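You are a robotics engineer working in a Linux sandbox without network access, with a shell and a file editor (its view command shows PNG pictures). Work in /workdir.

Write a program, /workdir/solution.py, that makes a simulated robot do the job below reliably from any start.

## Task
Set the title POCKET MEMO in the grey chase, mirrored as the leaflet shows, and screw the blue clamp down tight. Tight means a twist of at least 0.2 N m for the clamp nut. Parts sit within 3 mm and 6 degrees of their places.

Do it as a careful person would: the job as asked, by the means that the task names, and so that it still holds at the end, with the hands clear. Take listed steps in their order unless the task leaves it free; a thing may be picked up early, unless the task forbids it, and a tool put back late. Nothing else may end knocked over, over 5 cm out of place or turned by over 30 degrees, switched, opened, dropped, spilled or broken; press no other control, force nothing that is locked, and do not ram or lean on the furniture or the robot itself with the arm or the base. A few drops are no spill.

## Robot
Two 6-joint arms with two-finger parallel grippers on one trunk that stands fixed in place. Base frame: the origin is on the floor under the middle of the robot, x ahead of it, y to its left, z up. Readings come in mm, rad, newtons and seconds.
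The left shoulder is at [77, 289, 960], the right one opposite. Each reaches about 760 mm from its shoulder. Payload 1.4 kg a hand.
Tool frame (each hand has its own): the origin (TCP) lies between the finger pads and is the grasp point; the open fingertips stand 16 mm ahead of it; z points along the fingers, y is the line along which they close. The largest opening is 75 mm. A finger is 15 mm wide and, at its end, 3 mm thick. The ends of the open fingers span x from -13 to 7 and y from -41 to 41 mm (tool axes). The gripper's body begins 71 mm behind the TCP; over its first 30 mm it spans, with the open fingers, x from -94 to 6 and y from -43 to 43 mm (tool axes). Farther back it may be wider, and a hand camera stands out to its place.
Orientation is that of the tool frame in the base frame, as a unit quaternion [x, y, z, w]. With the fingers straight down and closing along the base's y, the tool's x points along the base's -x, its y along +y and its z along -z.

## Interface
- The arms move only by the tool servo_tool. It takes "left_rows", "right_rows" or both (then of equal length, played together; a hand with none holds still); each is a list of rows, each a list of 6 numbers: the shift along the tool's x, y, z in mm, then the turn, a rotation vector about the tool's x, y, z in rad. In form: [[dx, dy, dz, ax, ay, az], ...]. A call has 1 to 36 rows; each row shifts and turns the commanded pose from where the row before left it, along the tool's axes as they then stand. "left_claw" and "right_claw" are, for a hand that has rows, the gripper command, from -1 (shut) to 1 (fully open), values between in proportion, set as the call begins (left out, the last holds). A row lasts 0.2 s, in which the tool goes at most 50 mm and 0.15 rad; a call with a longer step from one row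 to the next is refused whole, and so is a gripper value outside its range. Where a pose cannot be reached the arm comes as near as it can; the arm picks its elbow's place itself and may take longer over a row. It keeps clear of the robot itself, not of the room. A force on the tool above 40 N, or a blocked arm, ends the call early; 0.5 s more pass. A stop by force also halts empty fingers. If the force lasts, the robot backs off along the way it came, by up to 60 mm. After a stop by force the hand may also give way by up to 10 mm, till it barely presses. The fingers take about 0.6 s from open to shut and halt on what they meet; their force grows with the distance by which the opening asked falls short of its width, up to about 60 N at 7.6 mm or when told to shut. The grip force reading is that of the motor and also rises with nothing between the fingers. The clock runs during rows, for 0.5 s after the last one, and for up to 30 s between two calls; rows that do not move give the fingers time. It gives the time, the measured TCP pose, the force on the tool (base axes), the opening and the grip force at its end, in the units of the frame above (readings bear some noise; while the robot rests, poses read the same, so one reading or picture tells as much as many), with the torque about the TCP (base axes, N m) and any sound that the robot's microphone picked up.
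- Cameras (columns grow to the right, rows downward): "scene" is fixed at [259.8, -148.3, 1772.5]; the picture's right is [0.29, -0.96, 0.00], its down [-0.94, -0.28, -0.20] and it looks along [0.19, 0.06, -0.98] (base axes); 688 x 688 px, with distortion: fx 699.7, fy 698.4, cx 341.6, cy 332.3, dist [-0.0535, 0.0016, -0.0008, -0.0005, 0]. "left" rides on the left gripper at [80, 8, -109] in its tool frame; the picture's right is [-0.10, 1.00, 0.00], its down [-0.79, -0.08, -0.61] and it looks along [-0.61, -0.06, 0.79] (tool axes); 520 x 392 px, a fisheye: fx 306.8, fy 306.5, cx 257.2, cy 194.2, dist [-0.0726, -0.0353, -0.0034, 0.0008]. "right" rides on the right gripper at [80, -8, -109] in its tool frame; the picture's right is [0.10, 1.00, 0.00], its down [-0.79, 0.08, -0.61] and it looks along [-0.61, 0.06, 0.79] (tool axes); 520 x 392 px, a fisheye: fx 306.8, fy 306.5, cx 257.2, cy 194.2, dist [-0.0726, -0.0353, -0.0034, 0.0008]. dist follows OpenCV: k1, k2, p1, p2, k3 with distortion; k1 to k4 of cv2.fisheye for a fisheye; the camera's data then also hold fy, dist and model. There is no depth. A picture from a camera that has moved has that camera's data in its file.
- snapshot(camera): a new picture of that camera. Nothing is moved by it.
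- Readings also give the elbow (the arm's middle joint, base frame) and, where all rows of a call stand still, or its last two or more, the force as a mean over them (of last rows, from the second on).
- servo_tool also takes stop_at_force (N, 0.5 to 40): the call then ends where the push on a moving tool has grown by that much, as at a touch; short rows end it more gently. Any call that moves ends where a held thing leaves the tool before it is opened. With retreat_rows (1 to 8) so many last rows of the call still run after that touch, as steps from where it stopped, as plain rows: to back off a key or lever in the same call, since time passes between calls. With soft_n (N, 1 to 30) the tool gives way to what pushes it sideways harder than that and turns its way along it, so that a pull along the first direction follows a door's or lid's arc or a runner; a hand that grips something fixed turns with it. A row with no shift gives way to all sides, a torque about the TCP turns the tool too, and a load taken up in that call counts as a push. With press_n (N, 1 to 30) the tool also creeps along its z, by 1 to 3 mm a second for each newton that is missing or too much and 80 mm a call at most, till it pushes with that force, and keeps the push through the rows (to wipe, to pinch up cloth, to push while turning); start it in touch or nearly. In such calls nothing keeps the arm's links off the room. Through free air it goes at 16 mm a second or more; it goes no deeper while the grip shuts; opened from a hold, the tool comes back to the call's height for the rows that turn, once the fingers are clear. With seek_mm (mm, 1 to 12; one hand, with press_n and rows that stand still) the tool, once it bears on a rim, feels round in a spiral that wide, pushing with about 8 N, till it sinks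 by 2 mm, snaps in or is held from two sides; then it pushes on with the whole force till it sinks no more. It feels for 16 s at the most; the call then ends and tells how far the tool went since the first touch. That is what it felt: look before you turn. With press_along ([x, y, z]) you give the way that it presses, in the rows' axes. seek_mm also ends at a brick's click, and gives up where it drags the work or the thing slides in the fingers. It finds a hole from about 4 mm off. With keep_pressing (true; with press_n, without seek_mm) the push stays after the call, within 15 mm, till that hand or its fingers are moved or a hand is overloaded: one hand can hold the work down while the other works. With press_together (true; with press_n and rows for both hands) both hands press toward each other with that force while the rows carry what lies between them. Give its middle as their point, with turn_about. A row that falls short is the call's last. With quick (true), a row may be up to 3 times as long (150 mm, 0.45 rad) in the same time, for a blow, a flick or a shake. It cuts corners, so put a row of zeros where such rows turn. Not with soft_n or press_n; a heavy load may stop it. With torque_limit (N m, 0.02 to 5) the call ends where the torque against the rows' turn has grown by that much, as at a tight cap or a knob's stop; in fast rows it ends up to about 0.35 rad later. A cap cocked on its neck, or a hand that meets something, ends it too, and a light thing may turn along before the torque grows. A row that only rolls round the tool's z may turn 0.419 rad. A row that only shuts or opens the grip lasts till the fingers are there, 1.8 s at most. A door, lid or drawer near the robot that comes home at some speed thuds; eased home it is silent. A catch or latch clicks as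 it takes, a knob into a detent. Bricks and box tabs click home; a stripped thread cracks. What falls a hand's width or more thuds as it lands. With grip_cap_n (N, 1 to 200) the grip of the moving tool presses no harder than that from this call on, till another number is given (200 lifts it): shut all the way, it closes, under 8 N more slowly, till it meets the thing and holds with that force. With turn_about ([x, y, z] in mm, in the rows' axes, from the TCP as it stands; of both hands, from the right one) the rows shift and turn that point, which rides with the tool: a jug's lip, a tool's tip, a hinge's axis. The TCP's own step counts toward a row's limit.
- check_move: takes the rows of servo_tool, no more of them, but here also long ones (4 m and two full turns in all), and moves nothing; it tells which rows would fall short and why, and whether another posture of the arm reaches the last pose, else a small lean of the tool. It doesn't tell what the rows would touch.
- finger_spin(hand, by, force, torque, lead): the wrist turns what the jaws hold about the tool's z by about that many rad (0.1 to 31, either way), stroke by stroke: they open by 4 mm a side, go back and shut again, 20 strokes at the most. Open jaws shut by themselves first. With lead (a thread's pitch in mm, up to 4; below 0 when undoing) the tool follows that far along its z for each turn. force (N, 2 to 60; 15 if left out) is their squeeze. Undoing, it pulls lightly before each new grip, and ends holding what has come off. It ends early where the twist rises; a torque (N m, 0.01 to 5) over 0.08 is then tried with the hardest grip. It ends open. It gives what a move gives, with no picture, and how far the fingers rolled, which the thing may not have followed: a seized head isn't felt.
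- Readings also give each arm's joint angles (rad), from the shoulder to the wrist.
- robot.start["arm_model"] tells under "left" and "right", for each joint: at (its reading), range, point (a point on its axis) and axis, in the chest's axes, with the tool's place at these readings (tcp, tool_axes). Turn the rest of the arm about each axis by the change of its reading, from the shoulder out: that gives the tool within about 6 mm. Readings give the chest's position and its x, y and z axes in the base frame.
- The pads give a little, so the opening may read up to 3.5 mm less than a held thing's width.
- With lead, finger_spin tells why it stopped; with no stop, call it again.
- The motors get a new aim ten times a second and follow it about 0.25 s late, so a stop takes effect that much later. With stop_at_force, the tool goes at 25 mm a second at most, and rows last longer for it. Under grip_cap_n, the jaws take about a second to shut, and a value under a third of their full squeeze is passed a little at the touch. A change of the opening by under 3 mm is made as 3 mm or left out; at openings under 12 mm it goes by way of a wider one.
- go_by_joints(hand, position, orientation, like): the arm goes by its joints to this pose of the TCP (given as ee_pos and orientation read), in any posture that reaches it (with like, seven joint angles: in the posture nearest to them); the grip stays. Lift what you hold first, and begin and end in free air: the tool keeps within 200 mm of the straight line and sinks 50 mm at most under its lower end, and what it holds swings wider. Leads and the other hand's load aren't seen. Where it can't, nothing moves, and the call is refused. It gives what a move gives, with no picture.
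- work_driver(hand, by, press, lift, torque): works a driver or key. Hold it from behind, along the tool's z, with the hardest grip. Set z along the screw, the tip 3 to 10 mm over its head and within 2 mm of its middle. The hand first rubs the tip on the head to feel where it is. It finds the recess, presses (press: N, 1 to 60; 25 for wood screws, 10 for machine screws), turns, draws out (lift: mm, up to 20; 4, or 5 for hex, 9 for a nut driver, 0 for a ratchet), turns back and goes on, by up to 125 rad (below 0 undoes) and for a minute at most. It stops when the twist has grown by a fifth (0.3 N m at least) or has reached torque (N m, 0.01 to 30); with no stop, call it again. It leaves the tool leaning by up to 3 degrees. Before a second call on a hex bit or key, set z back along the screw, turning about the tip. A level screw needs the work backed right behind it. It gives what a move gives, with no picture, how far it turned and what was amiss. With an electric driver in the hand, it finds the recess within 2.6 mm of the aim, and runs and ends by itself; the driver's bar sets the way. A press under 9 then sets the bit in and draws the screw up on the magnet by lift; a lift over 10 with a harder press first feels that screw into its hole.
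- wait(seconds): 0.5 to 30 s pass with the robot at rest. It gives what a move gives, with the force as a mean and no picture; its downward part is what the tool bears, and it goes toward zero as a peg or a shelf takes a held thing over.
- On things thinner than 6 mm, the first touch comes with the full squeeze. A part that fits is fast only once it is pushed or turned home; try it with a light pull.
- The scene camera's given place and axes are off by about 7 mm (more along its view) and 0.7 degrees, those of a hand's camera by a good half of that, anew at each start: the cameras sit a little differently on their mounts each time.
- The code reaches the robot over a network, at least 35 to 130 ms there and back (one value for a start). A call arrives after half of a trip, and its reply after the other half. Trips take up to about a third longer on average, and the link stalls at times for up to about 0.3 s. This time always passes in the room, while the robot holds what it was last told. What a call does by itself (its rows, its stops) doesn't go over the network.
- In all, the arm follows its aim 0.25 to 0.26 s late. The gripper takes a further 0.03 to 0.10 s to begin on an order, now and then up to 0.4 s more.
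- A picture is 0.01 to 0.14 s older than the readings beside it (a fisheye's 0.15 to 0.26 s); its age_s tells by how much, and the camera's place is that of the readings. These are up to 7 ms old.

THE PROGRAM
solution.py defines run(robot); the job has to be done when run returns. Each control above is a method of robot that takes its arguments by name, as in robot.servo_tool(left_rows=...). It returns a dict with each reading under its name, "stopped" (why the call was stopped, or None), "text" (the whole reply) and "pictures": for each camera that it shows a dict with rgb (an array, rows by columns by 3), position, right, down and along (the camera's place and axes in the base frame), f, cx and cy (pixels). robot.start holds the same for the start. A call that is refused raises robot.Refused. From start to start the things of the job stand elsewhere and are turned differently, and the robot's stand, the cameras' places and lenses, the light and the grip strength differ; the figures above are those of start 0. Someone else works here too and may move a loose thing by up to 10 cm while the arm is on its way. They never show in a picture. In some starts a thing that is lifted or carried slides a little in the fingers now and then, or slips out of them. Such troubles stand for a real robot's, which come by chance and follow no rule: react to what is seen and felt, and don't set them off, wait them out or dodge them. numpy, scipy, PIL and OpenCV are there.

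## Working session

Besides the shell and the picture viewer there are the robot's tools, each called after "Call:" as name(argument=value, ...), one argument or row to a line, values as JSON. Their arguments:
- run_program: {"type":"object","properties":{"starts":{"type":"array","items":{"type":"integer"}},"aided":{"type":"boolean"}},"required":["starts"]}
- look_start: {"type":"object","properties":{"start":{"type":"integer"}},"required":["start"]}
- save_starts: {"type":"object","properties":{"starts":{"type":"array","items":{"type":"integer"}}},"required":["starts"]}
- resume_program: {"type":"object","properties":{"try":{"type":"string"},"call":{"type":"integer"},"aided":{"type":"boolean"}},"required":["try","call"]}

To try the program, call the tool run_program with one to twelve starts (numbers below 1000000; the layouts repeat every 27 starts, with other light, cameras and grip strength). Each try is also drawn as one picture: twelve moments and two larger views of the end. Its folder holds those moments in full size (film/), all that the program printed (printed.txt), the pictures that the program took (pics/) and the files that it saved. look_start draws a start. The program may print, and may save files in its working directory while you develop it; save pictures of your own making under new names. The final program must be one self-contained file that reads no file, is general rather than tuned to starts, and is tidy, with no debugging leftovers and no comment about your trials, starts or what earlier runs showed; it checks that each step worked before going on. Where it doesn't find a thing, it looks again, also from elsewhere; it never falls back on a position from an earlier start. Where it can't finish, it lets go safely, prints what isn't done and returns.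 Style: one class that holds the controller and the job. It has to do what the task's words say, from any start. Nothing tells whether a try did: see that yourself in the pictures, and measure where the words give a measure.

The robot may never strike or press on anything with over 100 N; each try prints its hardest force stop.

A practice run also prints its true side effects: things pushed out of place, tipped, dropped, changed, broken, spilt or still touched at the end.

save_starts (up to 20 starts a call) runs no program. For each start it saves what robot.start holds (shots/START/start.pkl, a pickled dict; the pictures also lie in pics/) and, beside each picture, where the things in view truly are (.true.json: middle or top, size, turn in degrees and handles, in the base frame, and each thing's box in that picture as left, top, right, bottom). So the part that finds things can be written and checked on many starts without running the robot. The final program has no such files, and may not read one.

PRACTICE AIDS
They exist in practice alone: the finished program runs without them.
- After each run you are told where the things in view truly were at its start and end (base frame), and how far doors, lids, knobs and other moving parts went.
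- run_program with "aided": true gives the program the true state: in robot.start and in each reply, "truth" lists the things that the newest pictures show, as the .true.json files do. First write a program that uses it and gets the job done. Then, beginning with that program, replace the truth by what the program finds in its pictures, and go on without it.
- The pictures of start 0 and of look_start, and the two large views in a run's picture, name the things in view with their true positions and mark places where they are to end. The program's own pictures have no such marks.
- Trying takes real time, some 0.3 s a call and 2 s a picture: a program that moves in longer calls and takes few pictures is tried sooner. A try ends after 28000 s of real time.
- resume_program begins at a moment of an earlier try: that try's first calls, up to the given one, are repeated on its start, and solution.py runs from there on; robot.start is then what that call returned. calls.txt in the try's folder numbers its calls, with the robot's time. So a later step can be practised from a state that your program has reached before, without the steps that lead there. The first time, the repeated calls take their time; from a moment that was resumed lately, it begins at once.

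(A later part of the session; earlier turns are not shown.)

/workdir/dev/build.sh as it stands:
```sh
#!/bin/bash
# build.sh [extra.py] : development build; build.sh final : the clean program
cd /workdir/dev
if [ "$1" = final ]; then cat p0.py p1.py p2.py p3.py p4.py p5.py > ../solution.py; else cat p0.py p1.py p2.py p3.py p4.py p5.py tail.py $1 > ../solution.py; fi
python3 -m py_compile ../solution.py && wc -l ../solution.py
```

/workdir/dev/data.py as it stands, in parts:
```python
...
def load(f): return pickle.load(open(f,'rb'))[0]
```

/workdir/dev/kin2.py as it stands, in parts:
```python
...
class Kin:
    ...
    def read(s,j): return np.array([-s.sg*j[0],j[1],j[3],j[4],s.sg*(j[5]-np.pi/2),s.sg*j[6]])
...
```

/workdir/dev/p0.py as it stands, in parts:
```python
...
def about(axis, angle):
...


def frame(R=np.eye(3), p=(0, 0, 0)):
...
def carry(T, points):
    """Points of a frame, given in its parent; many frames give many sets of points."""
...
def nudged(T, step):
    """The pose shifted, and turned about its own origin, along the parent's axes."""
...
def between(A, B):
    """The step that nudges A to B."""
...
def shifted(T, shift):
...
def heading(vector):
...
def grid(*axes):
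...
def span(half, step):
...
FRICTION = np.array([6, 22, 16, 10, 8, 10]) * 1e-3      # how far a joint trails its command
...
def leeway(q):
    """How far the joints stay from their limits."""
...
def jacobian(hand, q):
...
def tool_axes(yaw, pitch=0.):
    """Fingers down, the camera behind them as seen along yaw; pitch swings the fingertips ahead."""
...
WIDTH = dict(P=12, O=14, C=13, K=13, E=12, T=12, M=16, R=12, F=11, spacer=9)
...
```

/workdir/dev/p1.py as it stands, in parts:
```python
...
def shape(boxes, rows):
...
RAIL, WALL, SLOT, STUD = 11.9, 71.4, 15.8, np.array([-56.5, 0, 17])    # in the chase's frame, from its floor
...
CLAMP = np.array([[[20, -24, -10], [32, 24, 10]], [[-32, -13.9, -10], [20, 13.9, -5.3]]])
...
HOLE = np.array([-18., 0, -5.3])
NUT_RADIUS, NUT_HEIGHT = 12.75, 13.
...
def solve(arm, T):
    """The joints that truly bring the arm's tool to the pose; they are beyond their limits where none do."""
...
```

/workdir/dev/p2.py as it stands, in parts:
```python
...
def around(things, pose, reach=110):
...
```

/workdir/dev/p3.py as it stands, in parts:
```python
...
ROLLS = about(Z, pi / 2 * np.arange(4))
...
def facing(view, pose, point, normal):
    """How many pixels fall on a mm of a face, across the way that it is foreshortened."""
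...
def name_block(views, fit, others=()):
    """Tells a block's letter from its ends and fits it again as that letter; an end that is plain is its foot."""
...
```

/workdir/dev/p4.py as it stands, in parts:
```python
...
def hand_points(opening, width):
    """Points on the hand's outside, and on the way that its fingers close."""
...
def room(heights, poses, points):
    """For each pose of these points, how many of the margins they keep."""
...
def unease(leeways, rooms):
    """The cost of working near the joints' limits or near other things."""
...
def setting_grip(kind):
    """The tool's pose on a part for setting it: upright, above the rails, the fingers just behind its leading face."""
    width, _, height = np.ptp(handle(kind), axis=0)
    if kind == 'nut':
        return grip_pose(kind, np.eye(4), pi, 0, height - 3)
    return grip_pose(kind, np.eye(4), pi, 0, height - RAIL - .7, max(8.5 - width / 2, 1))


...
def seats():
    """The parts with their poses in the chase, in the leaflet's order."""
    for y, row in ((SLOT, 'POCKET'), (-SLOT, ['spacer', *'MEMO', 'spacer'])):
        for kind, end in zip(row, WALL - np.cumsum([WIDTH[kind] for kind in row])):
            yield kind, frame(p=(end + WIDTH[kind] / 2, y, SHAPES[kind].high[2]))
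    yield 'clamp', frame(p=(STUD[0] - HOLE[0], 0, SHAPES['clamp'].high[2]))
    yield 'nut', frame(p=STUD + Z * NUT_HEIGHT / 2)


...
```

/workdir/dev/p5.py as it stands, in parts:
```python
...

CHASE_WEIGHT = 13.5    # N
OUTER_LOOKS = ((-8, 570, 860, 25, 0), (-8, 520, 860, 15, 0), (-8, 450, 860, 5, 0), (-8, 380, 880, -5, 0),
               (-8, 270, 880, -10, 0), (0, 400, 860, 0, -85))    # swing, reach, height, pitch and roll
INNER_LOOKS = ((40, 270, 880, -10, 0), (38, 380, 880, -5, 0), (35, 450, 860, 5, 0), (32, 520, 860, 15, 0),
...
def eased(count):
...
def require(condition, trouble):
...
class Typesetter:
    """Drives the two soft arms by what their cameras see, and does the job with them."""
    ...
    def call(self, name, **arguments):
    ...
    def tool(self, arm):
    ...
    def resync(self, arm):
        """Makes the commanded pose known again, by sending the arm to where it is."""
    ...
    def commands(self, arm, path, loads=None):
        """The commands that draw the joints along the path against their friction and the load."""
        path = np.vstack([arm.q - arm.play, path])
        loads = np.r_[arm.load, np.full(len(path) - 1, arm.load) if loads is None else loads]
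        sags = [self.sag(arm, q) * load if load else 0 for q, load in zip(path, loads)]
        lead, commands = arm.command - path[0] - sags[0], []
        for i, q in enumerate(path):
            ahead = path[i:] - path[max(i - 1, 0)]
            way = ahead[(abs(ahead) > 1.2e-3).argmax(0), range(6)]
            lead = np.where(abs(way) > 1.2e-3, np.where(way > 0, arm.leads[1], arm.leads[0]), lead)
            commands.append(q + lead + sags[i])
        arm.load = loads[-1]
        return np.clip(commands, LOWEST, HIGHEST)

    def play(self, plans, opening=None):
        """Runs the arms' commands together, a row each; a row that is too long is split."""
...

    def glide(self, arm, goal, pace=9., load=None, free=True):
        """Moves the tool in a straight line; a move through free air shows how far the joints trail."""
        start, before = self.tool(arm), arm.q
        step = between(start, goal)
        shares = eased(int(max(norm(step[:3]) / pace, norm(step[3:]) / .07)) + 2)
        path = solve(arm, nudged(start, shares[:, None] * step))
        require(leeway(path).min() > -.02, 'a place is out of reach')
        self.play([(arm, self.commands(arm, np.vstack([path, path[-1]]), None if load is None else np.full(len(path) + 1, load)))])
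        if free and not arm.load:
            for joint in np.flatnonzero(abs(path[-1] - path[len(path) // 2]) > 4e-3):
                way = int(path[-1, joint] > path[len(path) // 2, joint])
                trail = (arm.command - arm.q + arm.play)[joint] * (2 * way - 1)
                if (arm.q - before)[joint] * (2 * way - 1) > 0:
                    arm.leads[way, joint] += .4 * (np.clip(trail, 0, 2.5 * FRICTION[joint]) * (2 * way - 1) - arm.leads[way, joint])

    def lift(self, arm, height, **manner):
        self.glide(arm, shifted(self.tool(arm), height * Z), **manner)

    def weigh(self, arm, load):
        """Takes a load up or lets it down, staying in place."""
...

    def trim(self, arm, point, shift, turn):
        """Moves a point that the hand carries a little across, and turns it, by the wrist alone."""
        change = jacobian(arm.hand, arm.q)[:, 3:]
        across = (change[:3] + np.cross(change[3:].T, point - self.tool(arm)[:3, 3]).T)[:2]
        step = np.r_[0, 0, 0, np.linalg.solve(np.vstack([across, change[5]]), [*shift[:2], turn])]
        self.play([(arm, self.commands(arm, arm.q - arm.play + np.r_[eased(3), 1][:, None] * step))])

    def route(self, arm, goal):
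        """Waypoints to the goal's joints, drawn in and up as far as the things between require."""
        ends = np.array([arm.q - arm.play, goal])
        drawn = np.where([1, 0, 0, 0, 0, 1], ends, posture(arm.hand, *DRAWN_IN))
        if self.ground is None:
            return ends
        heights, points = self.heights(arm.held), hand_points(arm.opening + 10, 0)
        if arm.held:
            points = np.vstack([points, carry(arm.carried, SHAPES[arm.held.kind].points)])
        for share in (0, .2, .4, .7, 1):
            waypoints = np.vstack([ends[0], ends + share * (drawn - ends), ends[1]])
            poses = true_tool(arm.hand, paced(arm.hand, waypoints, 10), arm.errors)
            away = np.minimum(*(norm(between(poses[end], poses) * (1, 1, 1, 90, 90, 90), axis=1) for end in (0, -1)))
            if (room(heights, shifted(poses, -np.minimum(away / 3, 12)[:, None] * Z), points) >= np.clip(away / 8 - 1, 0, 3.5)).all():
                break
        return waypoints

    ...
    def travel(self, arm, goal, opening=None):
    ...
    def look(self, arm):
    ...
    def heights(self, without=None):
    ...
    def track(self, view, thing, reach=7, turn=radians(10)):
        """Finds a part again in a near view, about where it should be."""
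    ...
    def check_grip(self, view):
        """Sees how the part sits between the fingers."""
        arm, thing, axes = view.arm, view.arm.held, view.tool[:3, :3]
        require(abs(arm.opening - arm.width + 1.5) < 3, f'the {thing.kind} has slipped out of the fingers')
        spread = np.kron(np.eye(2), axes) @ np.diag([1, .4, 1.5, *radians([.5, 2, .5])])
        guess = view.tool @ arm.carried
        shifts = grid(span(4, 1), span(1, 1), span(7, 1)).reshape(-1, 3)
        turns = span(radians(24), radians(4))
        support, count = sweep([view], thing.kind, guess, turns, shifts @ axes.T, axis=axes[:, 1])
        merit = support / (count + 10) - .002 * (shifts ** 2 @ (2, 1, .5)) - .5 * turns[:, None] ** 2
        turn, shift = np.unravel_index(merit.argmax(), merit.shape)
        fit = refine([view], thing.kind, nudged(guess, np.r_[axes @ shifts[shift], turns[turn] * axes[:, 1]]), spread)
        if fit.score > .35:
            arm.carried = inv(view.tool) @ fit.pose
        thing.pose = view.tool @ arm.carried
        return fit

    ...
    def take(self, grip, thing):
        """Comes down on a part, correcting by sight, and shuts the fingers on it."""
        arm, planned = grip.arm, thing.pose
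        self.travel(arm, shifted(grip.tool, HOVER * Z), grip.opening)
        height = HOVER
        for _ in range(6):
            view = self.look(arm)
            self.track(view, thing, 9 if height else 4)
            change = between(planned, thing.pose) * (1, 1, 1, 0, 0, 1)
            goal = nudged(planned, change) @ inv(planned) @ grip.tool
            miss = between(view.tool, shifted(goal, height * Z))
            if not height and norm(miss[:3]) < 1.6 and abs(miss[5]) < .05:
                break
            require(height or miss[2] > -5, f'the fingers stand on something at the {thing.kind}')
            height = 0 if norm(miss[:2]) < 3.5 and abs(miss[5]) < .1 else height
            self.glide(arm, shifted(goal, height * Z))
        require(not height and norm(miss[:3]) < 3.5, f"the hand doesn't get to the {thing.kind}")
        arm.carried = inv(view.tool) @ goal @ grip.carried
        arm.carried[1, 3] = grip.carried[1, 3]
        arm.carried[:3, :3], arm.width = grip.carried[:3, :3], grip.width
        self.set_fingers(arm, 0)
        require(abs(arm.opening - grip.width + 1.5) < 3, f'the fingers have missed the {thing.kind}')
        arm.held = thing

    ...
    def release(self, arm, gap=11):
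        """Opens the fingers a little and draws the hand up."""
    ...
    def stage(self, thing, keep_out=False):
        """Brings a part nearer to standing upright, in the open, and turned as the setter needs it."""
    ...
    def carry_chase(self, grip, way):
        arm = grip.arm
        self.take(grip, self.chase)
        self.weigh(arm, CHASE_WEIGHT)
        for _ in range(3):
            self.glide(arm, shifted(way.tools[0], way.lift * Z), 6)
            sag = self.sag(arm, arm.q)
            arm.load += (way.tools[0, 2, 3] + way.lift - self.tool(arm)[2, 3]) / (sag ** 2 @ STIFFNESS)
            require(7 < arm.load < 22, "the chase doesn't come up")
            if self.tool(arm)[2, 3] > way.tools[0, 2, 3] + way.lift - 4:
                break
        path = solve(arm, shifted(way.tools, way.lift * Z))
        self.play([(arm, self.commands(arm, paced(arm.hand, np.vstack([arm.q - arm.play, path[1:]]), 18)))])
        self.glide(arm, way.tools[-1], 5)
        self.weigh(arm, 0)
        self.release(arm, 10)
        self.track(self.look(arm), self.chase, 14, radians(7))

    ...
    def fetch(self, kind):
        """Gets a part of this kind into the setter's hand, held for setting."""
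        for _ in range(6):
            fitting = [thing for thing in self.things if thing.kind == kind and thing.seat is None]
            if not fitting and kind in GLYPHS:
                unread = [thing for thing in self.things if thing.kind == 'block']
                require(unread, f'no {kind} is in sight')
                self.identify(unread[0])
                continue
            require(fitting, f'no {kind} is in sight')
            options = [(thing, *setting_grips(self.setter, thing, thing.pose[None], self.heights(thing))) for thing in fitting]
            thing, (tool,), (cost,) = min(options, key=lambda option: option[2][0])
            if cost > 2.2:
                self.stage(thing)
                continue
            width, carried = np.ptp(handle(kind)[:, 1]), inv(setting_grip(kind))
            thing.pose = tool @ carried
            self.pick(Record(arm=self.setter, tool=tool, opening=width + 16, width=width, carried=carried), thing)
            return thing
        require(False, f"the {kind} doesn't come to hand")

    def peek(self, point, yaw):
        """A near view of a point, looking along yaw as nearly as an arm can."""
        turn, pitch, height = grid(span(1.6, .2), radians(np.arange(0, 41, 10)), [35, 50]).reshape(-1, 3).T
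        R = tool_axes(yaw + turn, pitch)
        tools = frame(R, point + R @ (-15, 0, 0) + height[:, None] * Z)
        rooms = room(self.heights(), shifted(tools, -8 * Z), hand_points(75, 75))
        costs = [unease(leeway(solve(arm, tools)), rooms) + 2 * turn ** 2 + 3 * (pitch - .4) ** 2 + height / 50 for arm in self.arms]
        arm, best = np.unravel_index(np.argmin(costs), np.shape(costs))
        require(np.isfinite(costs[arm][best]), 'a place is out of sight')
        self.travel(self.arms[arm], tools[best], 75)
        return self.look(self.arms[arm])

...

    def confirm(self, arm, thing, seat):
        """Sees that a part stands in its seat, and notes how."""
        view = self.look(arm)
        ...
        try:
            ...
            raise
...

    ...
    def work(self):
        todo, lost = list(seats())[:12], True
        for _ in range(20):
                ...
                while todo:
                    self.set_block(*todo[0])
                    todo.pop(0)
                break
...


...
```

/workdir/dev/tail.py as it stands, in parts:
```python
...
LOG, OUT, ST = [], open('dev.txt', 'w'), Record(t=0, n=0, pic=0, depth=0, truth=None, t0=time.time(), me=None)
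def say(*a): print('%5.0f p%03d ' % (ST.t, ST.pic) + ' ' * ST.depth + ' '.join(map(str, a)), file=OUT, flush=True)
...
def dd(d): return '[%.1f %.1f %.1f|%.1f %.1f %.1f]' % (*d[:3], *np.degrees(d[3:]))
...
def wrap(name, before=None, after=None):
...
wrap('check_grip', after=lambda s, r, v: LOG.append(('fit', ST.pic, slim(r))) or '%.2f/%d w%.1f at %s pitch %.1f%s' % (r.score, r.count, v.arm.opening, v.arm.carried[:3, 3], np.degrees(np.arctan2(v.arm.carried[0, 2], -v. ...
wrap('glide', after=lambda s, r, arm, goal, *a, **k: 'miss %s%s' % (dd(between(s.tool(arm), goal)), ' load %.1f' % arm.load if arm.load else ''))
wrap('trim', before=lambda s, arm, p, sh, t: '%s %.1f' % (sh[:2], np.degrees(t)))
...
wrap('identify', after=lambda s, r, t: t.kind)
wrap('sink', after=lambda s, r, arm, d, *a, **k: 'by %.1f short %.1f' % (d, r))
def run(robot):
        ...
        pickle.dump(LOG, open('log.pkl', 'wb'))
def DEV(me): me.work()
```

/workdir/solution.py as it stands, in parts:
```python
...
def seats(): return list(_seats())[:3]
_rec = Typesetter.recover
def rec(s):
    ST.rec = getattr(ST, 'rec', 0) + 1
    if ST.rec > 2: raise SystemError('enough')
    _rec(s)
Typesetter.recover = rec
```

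```bash
cd /workdir/dev; python3 - <<'EOF'
s=open('p5.py').read()
def rep(a,b,n=1):
    global s
    assert s.count(a)>=1,a
    s=s.replace(a,b) if n==0 else s.replace(a,b,n)
def cut(a,b,new):
    global s
    i=s.index(a); j=s.index(b,i); s=s[:i]+new+s[j:]
rep("        lead, commands = arm.command - path[0] - sags[0], []","        lead, commands = np.clip(arm.command - path[0] - sags[0], *arm.leads), []")
cut("    def glide(","    def lift(",'''    def glide(self, arm, *goals, pace=9., free=True):
        """Moves the tool in straight lines; a move through free air shows how far the joints trail."""
        before, poses = arm.q, []
        for start, goal in zip((self.tool(arm),) + goals, goals):
            step = between(start, goal)
            poses += list(nudged(start, eased(int(max(norm(step[:3]) / pace, norm(step[3:]) / .07)) + 2)[:, None] * step))
        path = solve(arm, np.array(poses))
        require(leeway(path).min() > -.02, 'a place is out of reach')
        self.play([(arm, self.commands(arm, np.vstack([path, path[-1]])))])
        if free and not arm.load:
            for joint in np.flatnonzero(abs(path[-1] - path[len(path) // 2]) > 4e-3):
                way = int(path[-1, joint] > path[len(path) // 2, joint])
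                trail = (arm.command - arm.q + arm.play)[joint] * (2 * way - 1)
                if (arm.q - before)[joint] * (2 * way - 1) > 0:
                    arm.leads[way, joint] += .4 * (np.clip(trail, 0, 2.5 * FRICTION[joint]) * (2 * way - 1) - arm.leads[way, joint])

''')
rep("way.lift * Z), 6)","way.lift * Z), pace=6)")
rep("self.glide(arm, way.tools[-1], 5)","self.glide(arm, way.tools[-1], pace=5)")
cut("    def trim(","    def route(",'''    def by_wrist(self, arm, point, moves):
        """The joints' steps that shift a carried point across and turn it, by the wrist alone."""
        change = jacobian(arm.hand, arm.q)[:, 3:]
        across = (change[:3] + np.cross(change[3:].T, point - self.tool(arm)[:3, 3]).T)[:2]
        return np.asarray(moves) @ inv(np.vstack([across, change[5]])).T @ np.eye(3, 6, 3)

    def trim(self, arm, point, shift, turn):
        step = self.by_wrist(arm, point, [*shift[:2], turn])
        self.play([(arm, self.commands(arm, arm.q - arm.play + np.r_[eased(3), 1][:, None] * step))])

''')
rep("""            if not height and norm(miss[:3]) < 1.6 and abs(miss[5]) < .05:
                break""","""            if not height and (abs(miss[:3] @ goal[:3, :3]) < (1.6, 2.5, 1.8)).all() and abs(miss[5]) < .05:
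                break""")
rep("""        require(abs(arm.opening - grip.width + 1.5) < 3, f'the fingers have missed the {thing.kind}')
        arm.held = thing""","""        require(abs(arm.opening - grip.width + 1.3) < (5.5 if thing.kind == 'block' else 2.5),
                f'the fingers have missed the {thing.kind}')
        arm.held, arm.width = thing, arm.opening + 1.3""")
rep("        arm.carried[:3, :3], arm.width = grip.carried[:3, :3], grip.width\n","        arm.carried[:3, :3] = grip.carried[:3, :3]\n")
rep("require(abs(arm.opening - arm.width + 1.5) < 3,","require(abs(arm.opening - arm.width + 1.3) < 3,")
cut("    def peek(","    def confirm(",'''    def peek(self, point, yaws):
        """A near view of a point, looking along one of the yaws as nearly as an arm can."""
        yaw, turn, pitch, height = grid(yaws, span(1.6, .2), radians(np.arange(0, 41, 10)), [35, 50]).reshape(-1, 4).T
        R = tool_axes(yaw + turn, pitch)
        tools = frame(R, point + R @ (-15, 0, 0) + height[:, None] * Z)
        rooms = room(self.heights(), shifted(tools, -8 * Z), hand_points(75, 75))
        costs = [unease(leeway(solve(arm, tools)), rooms) + 2 * turn ** 2 + 3 * (pitch - .4) ** 2 + height / 50 for arm in self.arms]
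        arm, best = np.unravel_index(np.argmin(costs), np.shape(costs))
        require(np.isfinite(costs[arm][best]), 'a place is out of sight')
        self.travel(self.arms[arm], tools[best], 75)
        return self.look(self.arms[arm])

    def identify(self, thing):
        """Reads the letter on a block that doesn't stand upright, or else turns the block up."""
        for _ in range(2):
            view = self.peek(thing.pose[:3, 3], [heading(-thing.pose[:3, 2])])
            named = name_block([view], self.track(view, thing), around(self.things, thing.pose))
            thing.kind, thing.pose = named.kind, named.pose
            if named.kind != 'block':
                return
        self.stage(thing)

    def find_nick(self, thing):
        """Tells which way round a standing O is, from the groove in one of its sides."""
        for swerve in (0, .4, -.4):
            view = self.peek(thing.pose[:3, 3], heading(thing.pose[:3, 1]) + swerve + np.array([0, pi]))
            self.track(view, thing)
            side = np.sign(carry(inv(thing.pose), view.pose[:3, 3])[1])
            thing.nick += side * np.clip((.065 - nick_depth(view, thing.pose, side)) / .03, -1.5, 1.5)
            if abs(thing.nick) >= 1:
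                break
        thing.pose, thing.nick = thing.pose @ frame(ROLLS[0 if thing.nick > 0 else 2]), 1

    def sight(self, arm):
        """Sees the part in the hand and the chase in one picture, and returns the part's pose in the chase."""
        view = self.look(arm)
        self.check_grip(view)
        self.track(view, self.chase, 5, radians(2))
        return inv(self.chase.pose) @ arm.held.pose

    def steer(self, arm, *places, pace=5, free=False):
        """Takes the part in the hand through these places in the chase, and tells what it lacks to the last."""
        self.glide(arm, *(self.chase.pose @ frame(p=place) @ inv(arm.carried) for place in places), pace=pace, free=free)
        return places[-1] - (inv(self.chase.pose) @ self.tool(arm) @ arm.carried)[:3, 3]

    def hover(self, arm, place, tolerance):
        """Brings the part in the hand over a place in the chase."""
        above = np.add(place, 32 * Z)
        self.travel(arm, self.chase.pose @ frame(p=above) @ inv(arm.carried))
        for _ in range(4):
            miss = between(self.sight(arm), frame(p=above))
            if norm(miss[:2]) < tolerance and abs(miss[5]) < .07:
                return
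            self.steer(arm, above, pace=9, free=True)
        require(False, f"the {arm.held.kind} doesn't come over the chase")

    def set_block(self, kind, seat):
        """Lowers a block before its slot's mouth, leans it on the outer rail and slides it home along that."""
        arm, thing = self.setter, self.fetch(kind)
        home, outward = seat[:3, 3], np.sign(seat[1, 3]) * Y
        mouth = np.array([MOUTH - WIDTH[kind] / 2, home[1], home[2] + 4])
        self.hover(arm, mouth - 4 * outward, 6)
        for lean in (3.5, 5, 2):
            require(self.steer(arm, mouth - 4 * outward, pace=7)[2] > -4, f'the {kind} stands on something')
            if self.steer(arm, mouth + lean * outward, mouth + lean * outward + 13 * X, pace=4)[0] < 4.5:
                break
            self.steer(arm, mouth - 4 * outward)
            self.sight(arm)
        else:
            require(False, f"the {kind} doesn't go into its slot")
        self.steer(arm, home + 3 * Z, home + 8 * X - Z)
        self.weigh(arm, 0)
        self.release(arm, 8)
        self.confirm(arm, thing, seat)

    def line_up(self, arm, hole, height, tolerance):
        """Holds the part's hole this high above the stud."""
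        for _ in range(6):
            pose = self.sight(arm)
            miss, turn = STUD + height * Z - carry(pose, hole), -heading(pose[:3, 0]) * (arm.held.kind != 'nut')
            if norm(miss[:2]) > 4 or abs(miss[2]) > 2.5:
                self.steer(arm, STUD + height * Z - hole, free=True)
            elif norm(miss[:2]) > tolerance or abs(turn) > .015:
                self.trim(arm, carry(arm.held.pose, hole), self.chase.pose[:3, :3] @ miss, turn)
            else:
                break
        return height - miss[2]

    def thread_on(self, arm, hole, depth):
        """Lowers the part's hole over the stud, feeling round for it, and tells how far it has sunk."""
        self.hover(arm, STUD - hole - 16 * Z, 5)
        height = self.line_up(arm, hole, 4, .6)
        top = self.tool(arm)[2, 3] - height
        self.lift(arm, -height - depth, pace=3, free=False)
        if top - self.tool(arm)[2, 3] < depth - 2.5:
            turns = np.arange(1, 33) / 8
            spiral = (about(Z, 2 * pi * turns) @ X) * turns[:, None] * .7
            pressed = solve(arm, shifted(self.tool(arm), -4 * Z))
            self.play([(arm, self.commands(arm, pressed + self.by_wrist(arm, carry(self.tool(arm) @ arm.carried, hole), spiral)))])
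        return top - self.tool(arm)[2, 3]

    def set_clamp(self, seat):
        arm, thing = self.setter, self.fetch('clamp')
        for _ in range(4):
            self.thread_on(arm, HOLE - 4.7 * Z, 7)
            if self.sight(arm)[2, 3] < seat[2, 3] + 14 and self.steer(arm, seat[:3, 3] - 2 * Z)[2] > -5:
                break
            self.lift(arm, 20)
        else:
            require(False, "the clamp doesn't go over the stud")
        self.weigh(arm, 0)
        self.release(arm, 8)
        self.confirm(arm, thing, seat)

    def set_nut(self, seat):
        arm, thing = self.setter, self.fetch('nut')
        self.thread_on(arm, -Z * NUT_HEIGHT / 2, 4)
        self.sight(arm)
        for _ in range(4):
            reply = self.call('finger_spin', hand=arm.hand, by=25, lead=1, torque=.3)
            self.look(arm)
        self.resync(arm)
        self.release(arm, 8)
        self.confirm(arm, thing, seat)

''')
rep("""            require(fitting, f'no {kind} is in sight')
""","""            require(fitting, f'no {kind} is in sight')
            for thing in fitting:
                if kind == 'O' and thing.pose[2, 2] > .9 and not thing.nick:
                    self.find_nick(thing)
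""")
rep("        todo, lost = list(seats())[:12], True","        todo, lost = list(seats()), True")
rep("                    self.set_block(*todo[0])\n","""                    kind, seat = todo[0]
                    self.set_clamp(seat) if kind == 'clamp' else self.set_nut(seat) if kind == 'nut' else self.set_block(kind, seat)
""")
rep("CHASE_WEIGHT = 13.5    # N\n","CHASE_WEIGHT = 13.5    # N\nMOUTH = -9.            # where a block's leading face comes down: beside the outer rail, short of the middle one\n")
open('p5.py','w').write(s)
s=open('p4.py').read()
rep("max(8.5 - width / 2, 1)","max(9 - width / 2, 1)")
rep("frame(p=STUD + Z * NUT_HEIGHT / 2)","frame(p=(*STUD[:2], np.ptp(CLAMP[1, :, 2]) + NUT_HEIGHT / 2))")
open('p4.py','w').write(s)
s=open('tail.py').read()
rep("wrap('sink', after=lambda s, r, arm, d, *a, **k: 'by %.1f short %.1f' % (d, r))","""wrap('steer', after=lambda s, r, arm, *p, **k: 'to %s lack %s' % (np.array(p[-1]), r))
wrap('sight', after=lambda s, r, arm: dd(between(np.eye(4), r)))
wrap('thread_on', after=lambda s, r, *a: 'sunk %.1f' % r)
wrap('set_clamp', before=lambda s, seat: '======== call %d' % ST.n)
wrap('set_nut', before=lambda s, seat: '======== call %d' % ST.n)
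_nick = nick_depth
def nick_depth(v, pose, side): r = _nick(v, pose, side); say('nick side %d depth %.3f detail %.2f' % (side, r, facing(v, pose, (0, side * 8.5, -6), side * Y))); return r""")
rep("wrap('glide', after=lambda s, r, arm, goal, *a, **k: 'miss %s%s' % (dd(between(s.tool(arm), goal))","wrap('glide', after=lambda s, r, arm, *goals, **k: 'miss %s%s' % (dd(between(s.tool(arm), goals[-1]))")
rep("def DEV(me): me.work()","""_rec = Typesetter.recover
MAXREC = 3
def rec(s):
    ST.rec = getattr(ST, 'rec', 0) + 1
    if ST.rec > MAXREC: raise SystemError('enough')
    _rec(s)
Typesetter.recover = rec
def DEV(me): me.work()""")
open('tail.py','w').write(s)
EOF
cat > x1.py <<'EOF'
_seats = seats
def seats(): s = list(_seats()); return s[:2] + s[6:7] + s[12:]
MAXREC = 2
EOF
./build.sh x1.py; python3 - <<'EOF'
import pickle,numpy as np
L=pickle.load(open('/workdir/dev/layouts.pkl','rb'))
print(type(L),len(L)); 
for k in (L if isinstance(L,dict) else range(len(L))):
    l=L[k]
    try:
        g=lambda n:[t for t in l if t['name']==n][0]
        print(k,*['%s %s y%d'%(n[-5:],g(n)['centre'][:2],g(n)['yaw']) for n in ('type chase','line clamp','clamp nut')])
    except Exception as e: print(k,str(l)[:200]);break
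EOF
```

```text
1782 ../solution.py
<class 'dict'> 27
0 chase [541.0, -64.0] y-88 clamp [649.0, -115.0] y-121 p nut [556.0, -232.0] y81
1 chase [465.0, 76.0] y-90 clamp [381.0, 28.0] y-175 p nut [638.0, -53.0] y10
2 chase [391.0, 71.0] y-93 clamp [526.0, 46.0] y-61 p nut [420.0, -91.0] y132
3 chase [362.0, -129.0] y89 clamp [274.0, 121.0] y-128 p nut [614.0, -260.0] y-46
4 chase [472.0, 69.0] y-74 clamp [656.0, 326.0] y93 p nut [640.0, 55.0] y167
5 chase [462.0, 89.0] y98 clamp [312.0, 207.0] y80 p nut [381.0, -19.0] y-131
6 chase [519.0, 87.0] y-99 clamp [610.0, 138.0] y-90 p nut [399.0, 138.0] y-86
7 chase [535.0, -64.0] y-5 clamp [516.0, 35.0] y-7 p nut [364.0, -64.0] y18
8 chase [467.0, 33.0] y-83 clamp [294.0, -23.0] y29 p nut [578.0, -296.0] y-152
9 chase [435.0, -62.0] y-1 clamp [593.0, -25.0] y118 p nut [545.0, -286.0] y155
10 chase [408.0, -54.0] y152 clamp [589.0, -87.0] y105 p nut [413.0, 64.0] y144
11 chase [457.0, -21.0] y-96 clamp [334.0, -49.0] y-97 p nut [379.0, -126.0] y21
12 chase [480.0, 91.0] y-92 clamp [585.0, 72.0] y115 p nut [457.0, -35.0] y-50
13 chase [515.0, 76.0] y-90 clamp [638.0, 32.0] y132 p nut [368.0, -8.0] y-8
14 chase [462.0, -72.0] y-105 clamp [580.0, -20.0] y6 p nut [570.0, -81.0] y-46
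15 chase [465.0, -33.0] y-93 clamp [564.0, -23.0] y-171 p nut [556.0, -214.0] y157
16 chase [423.0, -14.0] y-7 clamp [452.0, -133.0] y-63 p nut [524.0, -172.0] y59
17 chase [427.0, 24.0] y121 clamp [581.0, 70.0] y125 p nut [589.0, -259.0] y-45
18 chase [468.0, -81.0] y-94 clamp [580.0, -97.0] y-11 p nut [464.0, -256.0] y176
19 chase [378.0, 57.0] y138 clamp [580.0, 63.0] y-53 p nut [594.0, -30.0] y106
20 chase [488.0, -82.0] y-7 clamp [512.0, 53.0] y-171 p nut [619.0, -20.0] y25
21 chase [465.0, 26.0] y-90 clamp [570.0, 85.0] y42 p nut [335.0, 33.0] y22
22 chase [457.0, 86.0] y-89 clamp [543.0, 135.0] y-102 p nut [537.0, -252.0] y78
23 chase [343.0, 96.0] y178 clamp [625.0, -87.0] y74 p nut [520.0, 95.0] y90
24 chase [402.0, -28.0] y-174 clamp [498.0, 61.0] y2 p nut [291.0, -101.0] y-178
25 chase [449.0, 109.0] y-134 clamp [633.0, -59.0] y-1 p nut [459.0, -47.0] y101
26 chase [407.0, 28.0] y166 clamp [538.0, -75.0] y1 p nut [464.0, -96.0] y179
```

Call:
run_program(
  starts=[1,2,11,19],
  aided=true,
)

```text
start 1: the program ran to its end; ended at 135 s after 86 calls; force stops 0; side effects: none; picture: runs/012_start1/film.png
truly, at the start (base frame, mm): type chase middle [465.0, 76.0, 755.0], turned -90.0 degrees; letter p block middle [365.0, -81.0, 752.0], turned 108.0 degrees; letter o block middle [288.0, 88.0, 752.0], turned 180.0 degrees; letter c block middle [486.0, -64.0, 760.0], turned -114.0 degrees; letter k block middle [511.0, 292.0, 760.0], turned -151.0 degrees; letter e block middle [564.0, -9.0, 752.0], turned -169.0 degrees; letter t block middle [411.0, 243.0, 760.0], turned 125.0 degrees; type spacer middle [590.0, 78.0, 750.0], turned -55.0 degrees; letter m block middle [584.0, 236.0, 752.0], turned 164.0 degrees; letter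 e block middle [441.0, -243.0, 752.0], turned -67.0 degrees; letter m block middle [647.0, 106.0, 752.0], turned 87.0 degrees; letter o block middle [584.0, 147.0, 752.0], turned 65.0 degrees; type spacer middle [603.0, 114.0, 750.0], turned -67.0 degrees; line clamp middle [381.0, 28.0, 750.0], turned -175.0 degrees; clamp nut middle [638.0, -53.0, 746.0], turned 10.0 degrees; letter f block middle [447.0, -168.0, 760.0], turned -90.0 degrees
truly, at the end (base frame, mm): type chase middle [392.0, 139.0, 755.0], turned 169.0 degrees; letter p block middle [365.0, -81.0, 752.0], turned 108.0 degrees; letter o block middle [288.0, 88.0, 752.0], turned 180.0 degrees; letter c block middle [517.0, -138.0, 760.0], turned -117.0 degrees; letter k block middle [511.0, 292.0, 760.0], turned -151.0 degrees; letter e block middle [564.0, -9.0, 752.0], turned -169.0 degrees; letter t block middle [411.0, 243.0, 760.0], turned 125.0 degrees; type spacer middle [590.0, 78.0, 750.0], turned -55.0 degrees; letter m block middle [584.0, 236.0, 752.0], turned 164.0 degrees; letter e block middle [441.0, -243.0, 752.0], turned -67.0 degrees; letter m block middle [647.0, 106.0, 752.0], turned 87.0 degrees; letter o block middle [584.0, 147.0, 752.0], turned 65.0 degrees; type spacer middle [603.0, 114.0, 750.0], turned -67.0 degrees; line clamp middle [381.0, 28.0, 750.0], turned -175.0 degrees; clamp nut middle [638.0, -53.0, 746.0], turned 10.0 degrees; letter f block middle [447.0, -168.0, 760.0], turned -90.0 degrees
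Trying again: a place is out of reach
Trying again: a place is out of reach
Traceback (most recent call last):
  File "solution.py", line 1767, in run
    try: DEV(me)
         ~~~^^^^
  File "solution.py", line 1779, in DEV
    def DEV(me): me.work()
                 ~~~~~~~^^
  File "solution.py", line 1682, in work
    self.recover()
    ~~~~~~~~~~~~^^
  File "solution.py", line 1776, in rec
    if ST.rec > MAXREC: raise SystemError('enough')
                        ^^^^^^^^^^^^^^^^^^^^^^^^^^^
SystemError: enough

start 2: the program ran to its end; ended at 431 s after 324 calls; force stops 0; side effects: none; picture: runs/012_start2/film.png
truly, at the start (base frame, mm): type chase middle [391.0, 71.0, 755.0], turned -93.0 degrees; letter p block middle [465.0, 44.0, 752.0], turned -75.0 degrees; letter o block middle [465.0, -40.0, 752.0], turned -171.0 degrees; letter c block middle [353.0, -273.0, 752.0], turned -23.0 degrees; letter k block middle [285.0, 138.0, 752.0], turned -130.0 degrees; letter e block middle [619.0, 16.0, 752.0], turned 99.0 degrees; letter t block middle [605.0, -29.0, 752.0], turned -167.0 degrees; type spacer middle [663.0, -118.0, 750.0], turned 118.0 degrees; letter m block middle [533.0, -59.0, 752.0], turned -63.0 degrees; letter e block middle [662.0, 51.0, 752.0], turned -172.0 degrees; letter m block middle [482.0, -147.0, 760.0], turned 76.0 degrees; letter o block middle [663.0, 269.0, 752.0], turned -179.0 degrees; type spacer middle [524.0, -246.0, 758.0], turned 175.0 degrees; line clamp middle [526.0, 46.0, 750.0], turned -61.0 degrees; clamp nut middle [420.0, -91.0, 746.0], turned 132.0 degrees; eraser middle [320.0, 533.0, 754.0], turned -90.0 degrees
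truly, at the end (base frame, mm): type chase middle [295.0, -15.0, 755.0], turned -130.0 degrees; letter p block middle [265.0, -75.0, 766.0], turned -130.0 degrees; letter o block middle [375.0, -47.0, 747.0], turned 156.0 degrees; letter c block middle [353.0, -273.0, 752.0], turned -23.0 degrees; letter k block middle [285.0, 138.0, 752.0], turned -130.0 degrees; letter e block middle [619.0, 16.0, 752.0], turned 99.0 degrees; letter t block middle [605.0, -29.0, 752.0], turned -167.0 degrees; type spacer middle [663.0, -118.0, 750.0], turned 118.0 degrees; letter m block middle [533.0, -59.0, 752.0], turned -63.0 degrees; letter e block middle [662.0, 51.0, 752.0], turned -172.0 degrees; letter m block middle [482.0, -147.0, 760.0], turned 76.0 degrees; letter o block middle [374.0, -143.0, 747.0], turned 22.0 degrees; type spacer middle [524.0, -246.0, 758.0], turned 175.0 degrees; line clamp middle [526.0, 46.0, 750.0], turned -61.0 degrees; clamp nut middle [420.0, -91.0, 746.0], turned 132.0 degrees; letter f block middle [497.0, -268.0, 760.0], turned -90.0 degrees
Trying again: a move was stopped: stopped in row 9 (right hand): the held thing left the tool; the commanded pose is now the measured one
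Trying again: a move was stopped: stopped in row 8 (right hand): the held thing left the tool; the commanded pose is now the measured one
Traceback (most recent call last):
  File "solution.py", line 1767, in run
    try: DEV(me)
         ~~~^^^^
  File "solution.py", line 1779, in DEV
    def DEV(me): me.work()
                 ~~~~~~~^^
  File "solution.py", line 1682, in work
    self.recover()
    ~~~~~~~~~~~~^^
  File "solution.py", line 1776, in rec
    if ST.rec > MAXREC: raise SystemError('enough')
                        ^^^^^^^^^^^^^^^^^^^^^^^^^^^
SystemError: enough

start 11: the program ran to its end; ended at 197 s after 130 calls; force stops 0; side effects: chase is still touched; picture: runs/012_start11/film.png
truly, at the start (base frame, mm): type chase middle [457.0, -21.0, 755.0], turned -96.0 degrees; letter p block middle [602.0, -148.0, 752.0], turned 110.0 degrees; letter o block middle [340.0, -211.0, 752.0], turned 52.0 degrees; letter c block middle [504.0, -158.0, 760.0], turned -113.0 degrees; letter k block middle [540.0, 44.0, 752.0], turned -46.0 degrees; letter e block middle [376.0, 164.0, 752.0], turned -38.0 degrees; letter t block middle [579.0, -79.0, 752.0], turned -128.0 degrees; type spacer middle [560.0, -11.0, 750.0], turned 55.0 degrees; letter m block middle [441.0, 150.0, 760.0], turned -16.0 degrees; letter e block middle [488.0, 114.0, 760.0], turned -96.0 degrees; letter m block middle [526.0, -53.0, 752.0], turned 0.0 degrees; letter o block middle [601.0, -4.0, 752.0], turned -57.0 degrees; type spacer middle [425.0, 108.0, 758.0], turned 74.0 degrees; line clamp middle [334.0, -49.0, 750.0], turned -97.0 degrees; clamp nut middle [379.0, -126.0, 746.0], turned 21.0 degrees; letter f block middle [447.0, -268.0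, 760.0], turned -90.0 degrees
truly, at the end (base frame, mm): type chase middle [457.0, -21.0, 755.0], turned -96.0 degrees; letter p block middle [602.0, -148.0, 752.0], turned 110.0 degrees; letter o block middle [340.0, -211.0, 752.0], turned 52.0 degrees; letter c block middle [504.0, -158.0, 760.0], turned -113.0 degrees; letter k block middle [540.0, 44.0, 752.0], turned -46.0 degrees; letter e block middle [376.0, 164.0, 752.0], turned -38.0 degrees; letter t block middle [579.0, -79.0, 752.0], turned -128.0 degrees; type spacer middle [560.0, -11.0, 750.0], turned 55.0 degrees; letter m block middle [441.0, 150.0, 760.0], turned -16.0 degrees; letter e block middle [488.0, 114.0, 760.0], turned -96.0 degrees; letter m block middle [526.0, -53.0, 752.0], turned 0.0 degrees; letter o block middle [601.0, -4.0, 752.0], turned -57.0 degrees; type spacer middle [425.0, 108.0, 758.0], turned 74.0 degrees; line clamp middle [334.0, -49.0, 750.0], turned -97.0 degrees; clamp nut middle [379.0, -126.0, 746.0], turned 21.0 degrees; paste cloth middle [450.0, 403.0, 760.0], its own corners [[384.0, 424.0, 745.0], [372.0, 309.0, 745.0], [479.0, 319.0, 746.0], [527.0, 439.0, 747.0]], 40% lying open
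Trying again: the fingers have missed the chase
Trying again: the fingers have missed the chase
Traceback (most recent call last):
  File "solution.py", line 1767, in run
    try: DEV(me)
         ~~~^^^^
  File "solution.py", line 1779, in DEV
    def DEV(me): me.work()
                 ~~~~~~~^^
  File "solution.py", line 1682, in work
    self.recover()
    ~~~~~~~~~~~~^^
  File "solution.py", line 1776, in rec
    if ST.rec > MAXREC: raise SystemError('enough')
                        ^^^^^^^^^^^^^^^^^^^^^^^^^^^
SystemError: enough

start 19: the program ran to its end; ended at 343 s after 238 calls; force stops 0; side effects: none; picture: runs/012_start19/film.png
truly, at the start (base frame, mm): type chase middle [378.0, 57.0, 755.0], turned 138.0 degrees; letter p block middle [476.0, -63.0, 752.0], turned -131.0 degrees; letter o block middle [518.0, -220.0, 760.0], turned -112.0 degrees; letter c block middle [508.0, -22.0, 752.0], turned 62.0 degrees; letter k block middle [529.0, 238.0, 760.0], turned 87.0 degrees; letter e block middle [487.0, 126.0, 752.0], turned -175.0 degrees; letter t block middle [642.0, -22.0, 752.0], turned -26.0 degrees; type spacer middle [361.0, 224.0, 750.0], turned 8.0 degrees; letter m block middle [634.0, 162.0, 752.0], turned -8.0 degrees; letter e block middle [326.0, -71.0, 752.0], turned 118.0 degrees; letter m block middle [348.0, -163.0, 752.0], turned 55.0 degrees; letter o block middle [489.0, 34.0, 752.0], turned -74.0 degrees; type spacer middle [502.0, 78.0, 750.0], turned -76.0 degrees; line clamp middle [580.0, 63.0, 750.0], turned -53.0 degrees; clamp nut middle [594.0, -30.0, 746.0], turned 106.0 degrees; letter r block middle [495.0, 230.0, 760.0], turned -90.0 degrees
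truly, at the end (base frame, mm): type chase middle [378.0, 57.0, 755.0], turned 138.0 degrees; letter p block middle [319.0, 89.0, 766.0], turned 137.0 degrees; letter o block middle [269.0, 178.0, 752.0], turned -166.0 degrees; letter c block middle [508.0, -22.0, 752.0], turned 62.0 degrees; letter k block middle [529.0, 238.0, 760.0], turned 87.0 degrees; letter e block middle [487.0, 126.0, 752.0], turned -175.0 degrees; letter t block middle [642.0, -22.0, 752.0], turned -26.0 degrees; type spacer middle [361.0, 224.0, 750.0], turned 8.0 degrees; letter m block middle [634.0, 162.0, 752.0], turned -8.0 degrees; letter e block middle [326.0, -71.0, 752.0], turned 118.0 degrees; letter m block middle [348.0, -163.0, 752.0], turned 55.0 degrees; letter o block middle [489.0, 34.0, 752.0], turned -74.0 degrees; type spacer middle [502.0, 78.0, 750.0], turned -76.0 degrees; line clamp middle [580.0, 63.0, 750.0], turned -53.0 degrees; clamp nut middle [594.0, -30.0, 746.0], turned 106.0 degrees; letter r block middle [495.0, 230.0, 760.0], turned -90.0 degrees
Trying again: the hand doesn't get to the P
Trying again: the hand doesn't get to the O
Traceback (most recent call last):
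  File "solution.py", line 1767, in run
    try: DEV(me)
         ~~~^^^^
  File "solution.py", line 1779, in DEV
    def DEV(me): me.work()
                 ~~~~~~~^^
  File "solution.py", line 1682, in work
    self.recover()
    ~~~~~~~~~~~~^^
  File "solution.py", line 1776, in rec
    if ST.rec > MAXREC: raise SystemError('enough')
                        ^^^^^^^^^^^^^^^^^^^^^^^^^^^
SystemError: enough
```

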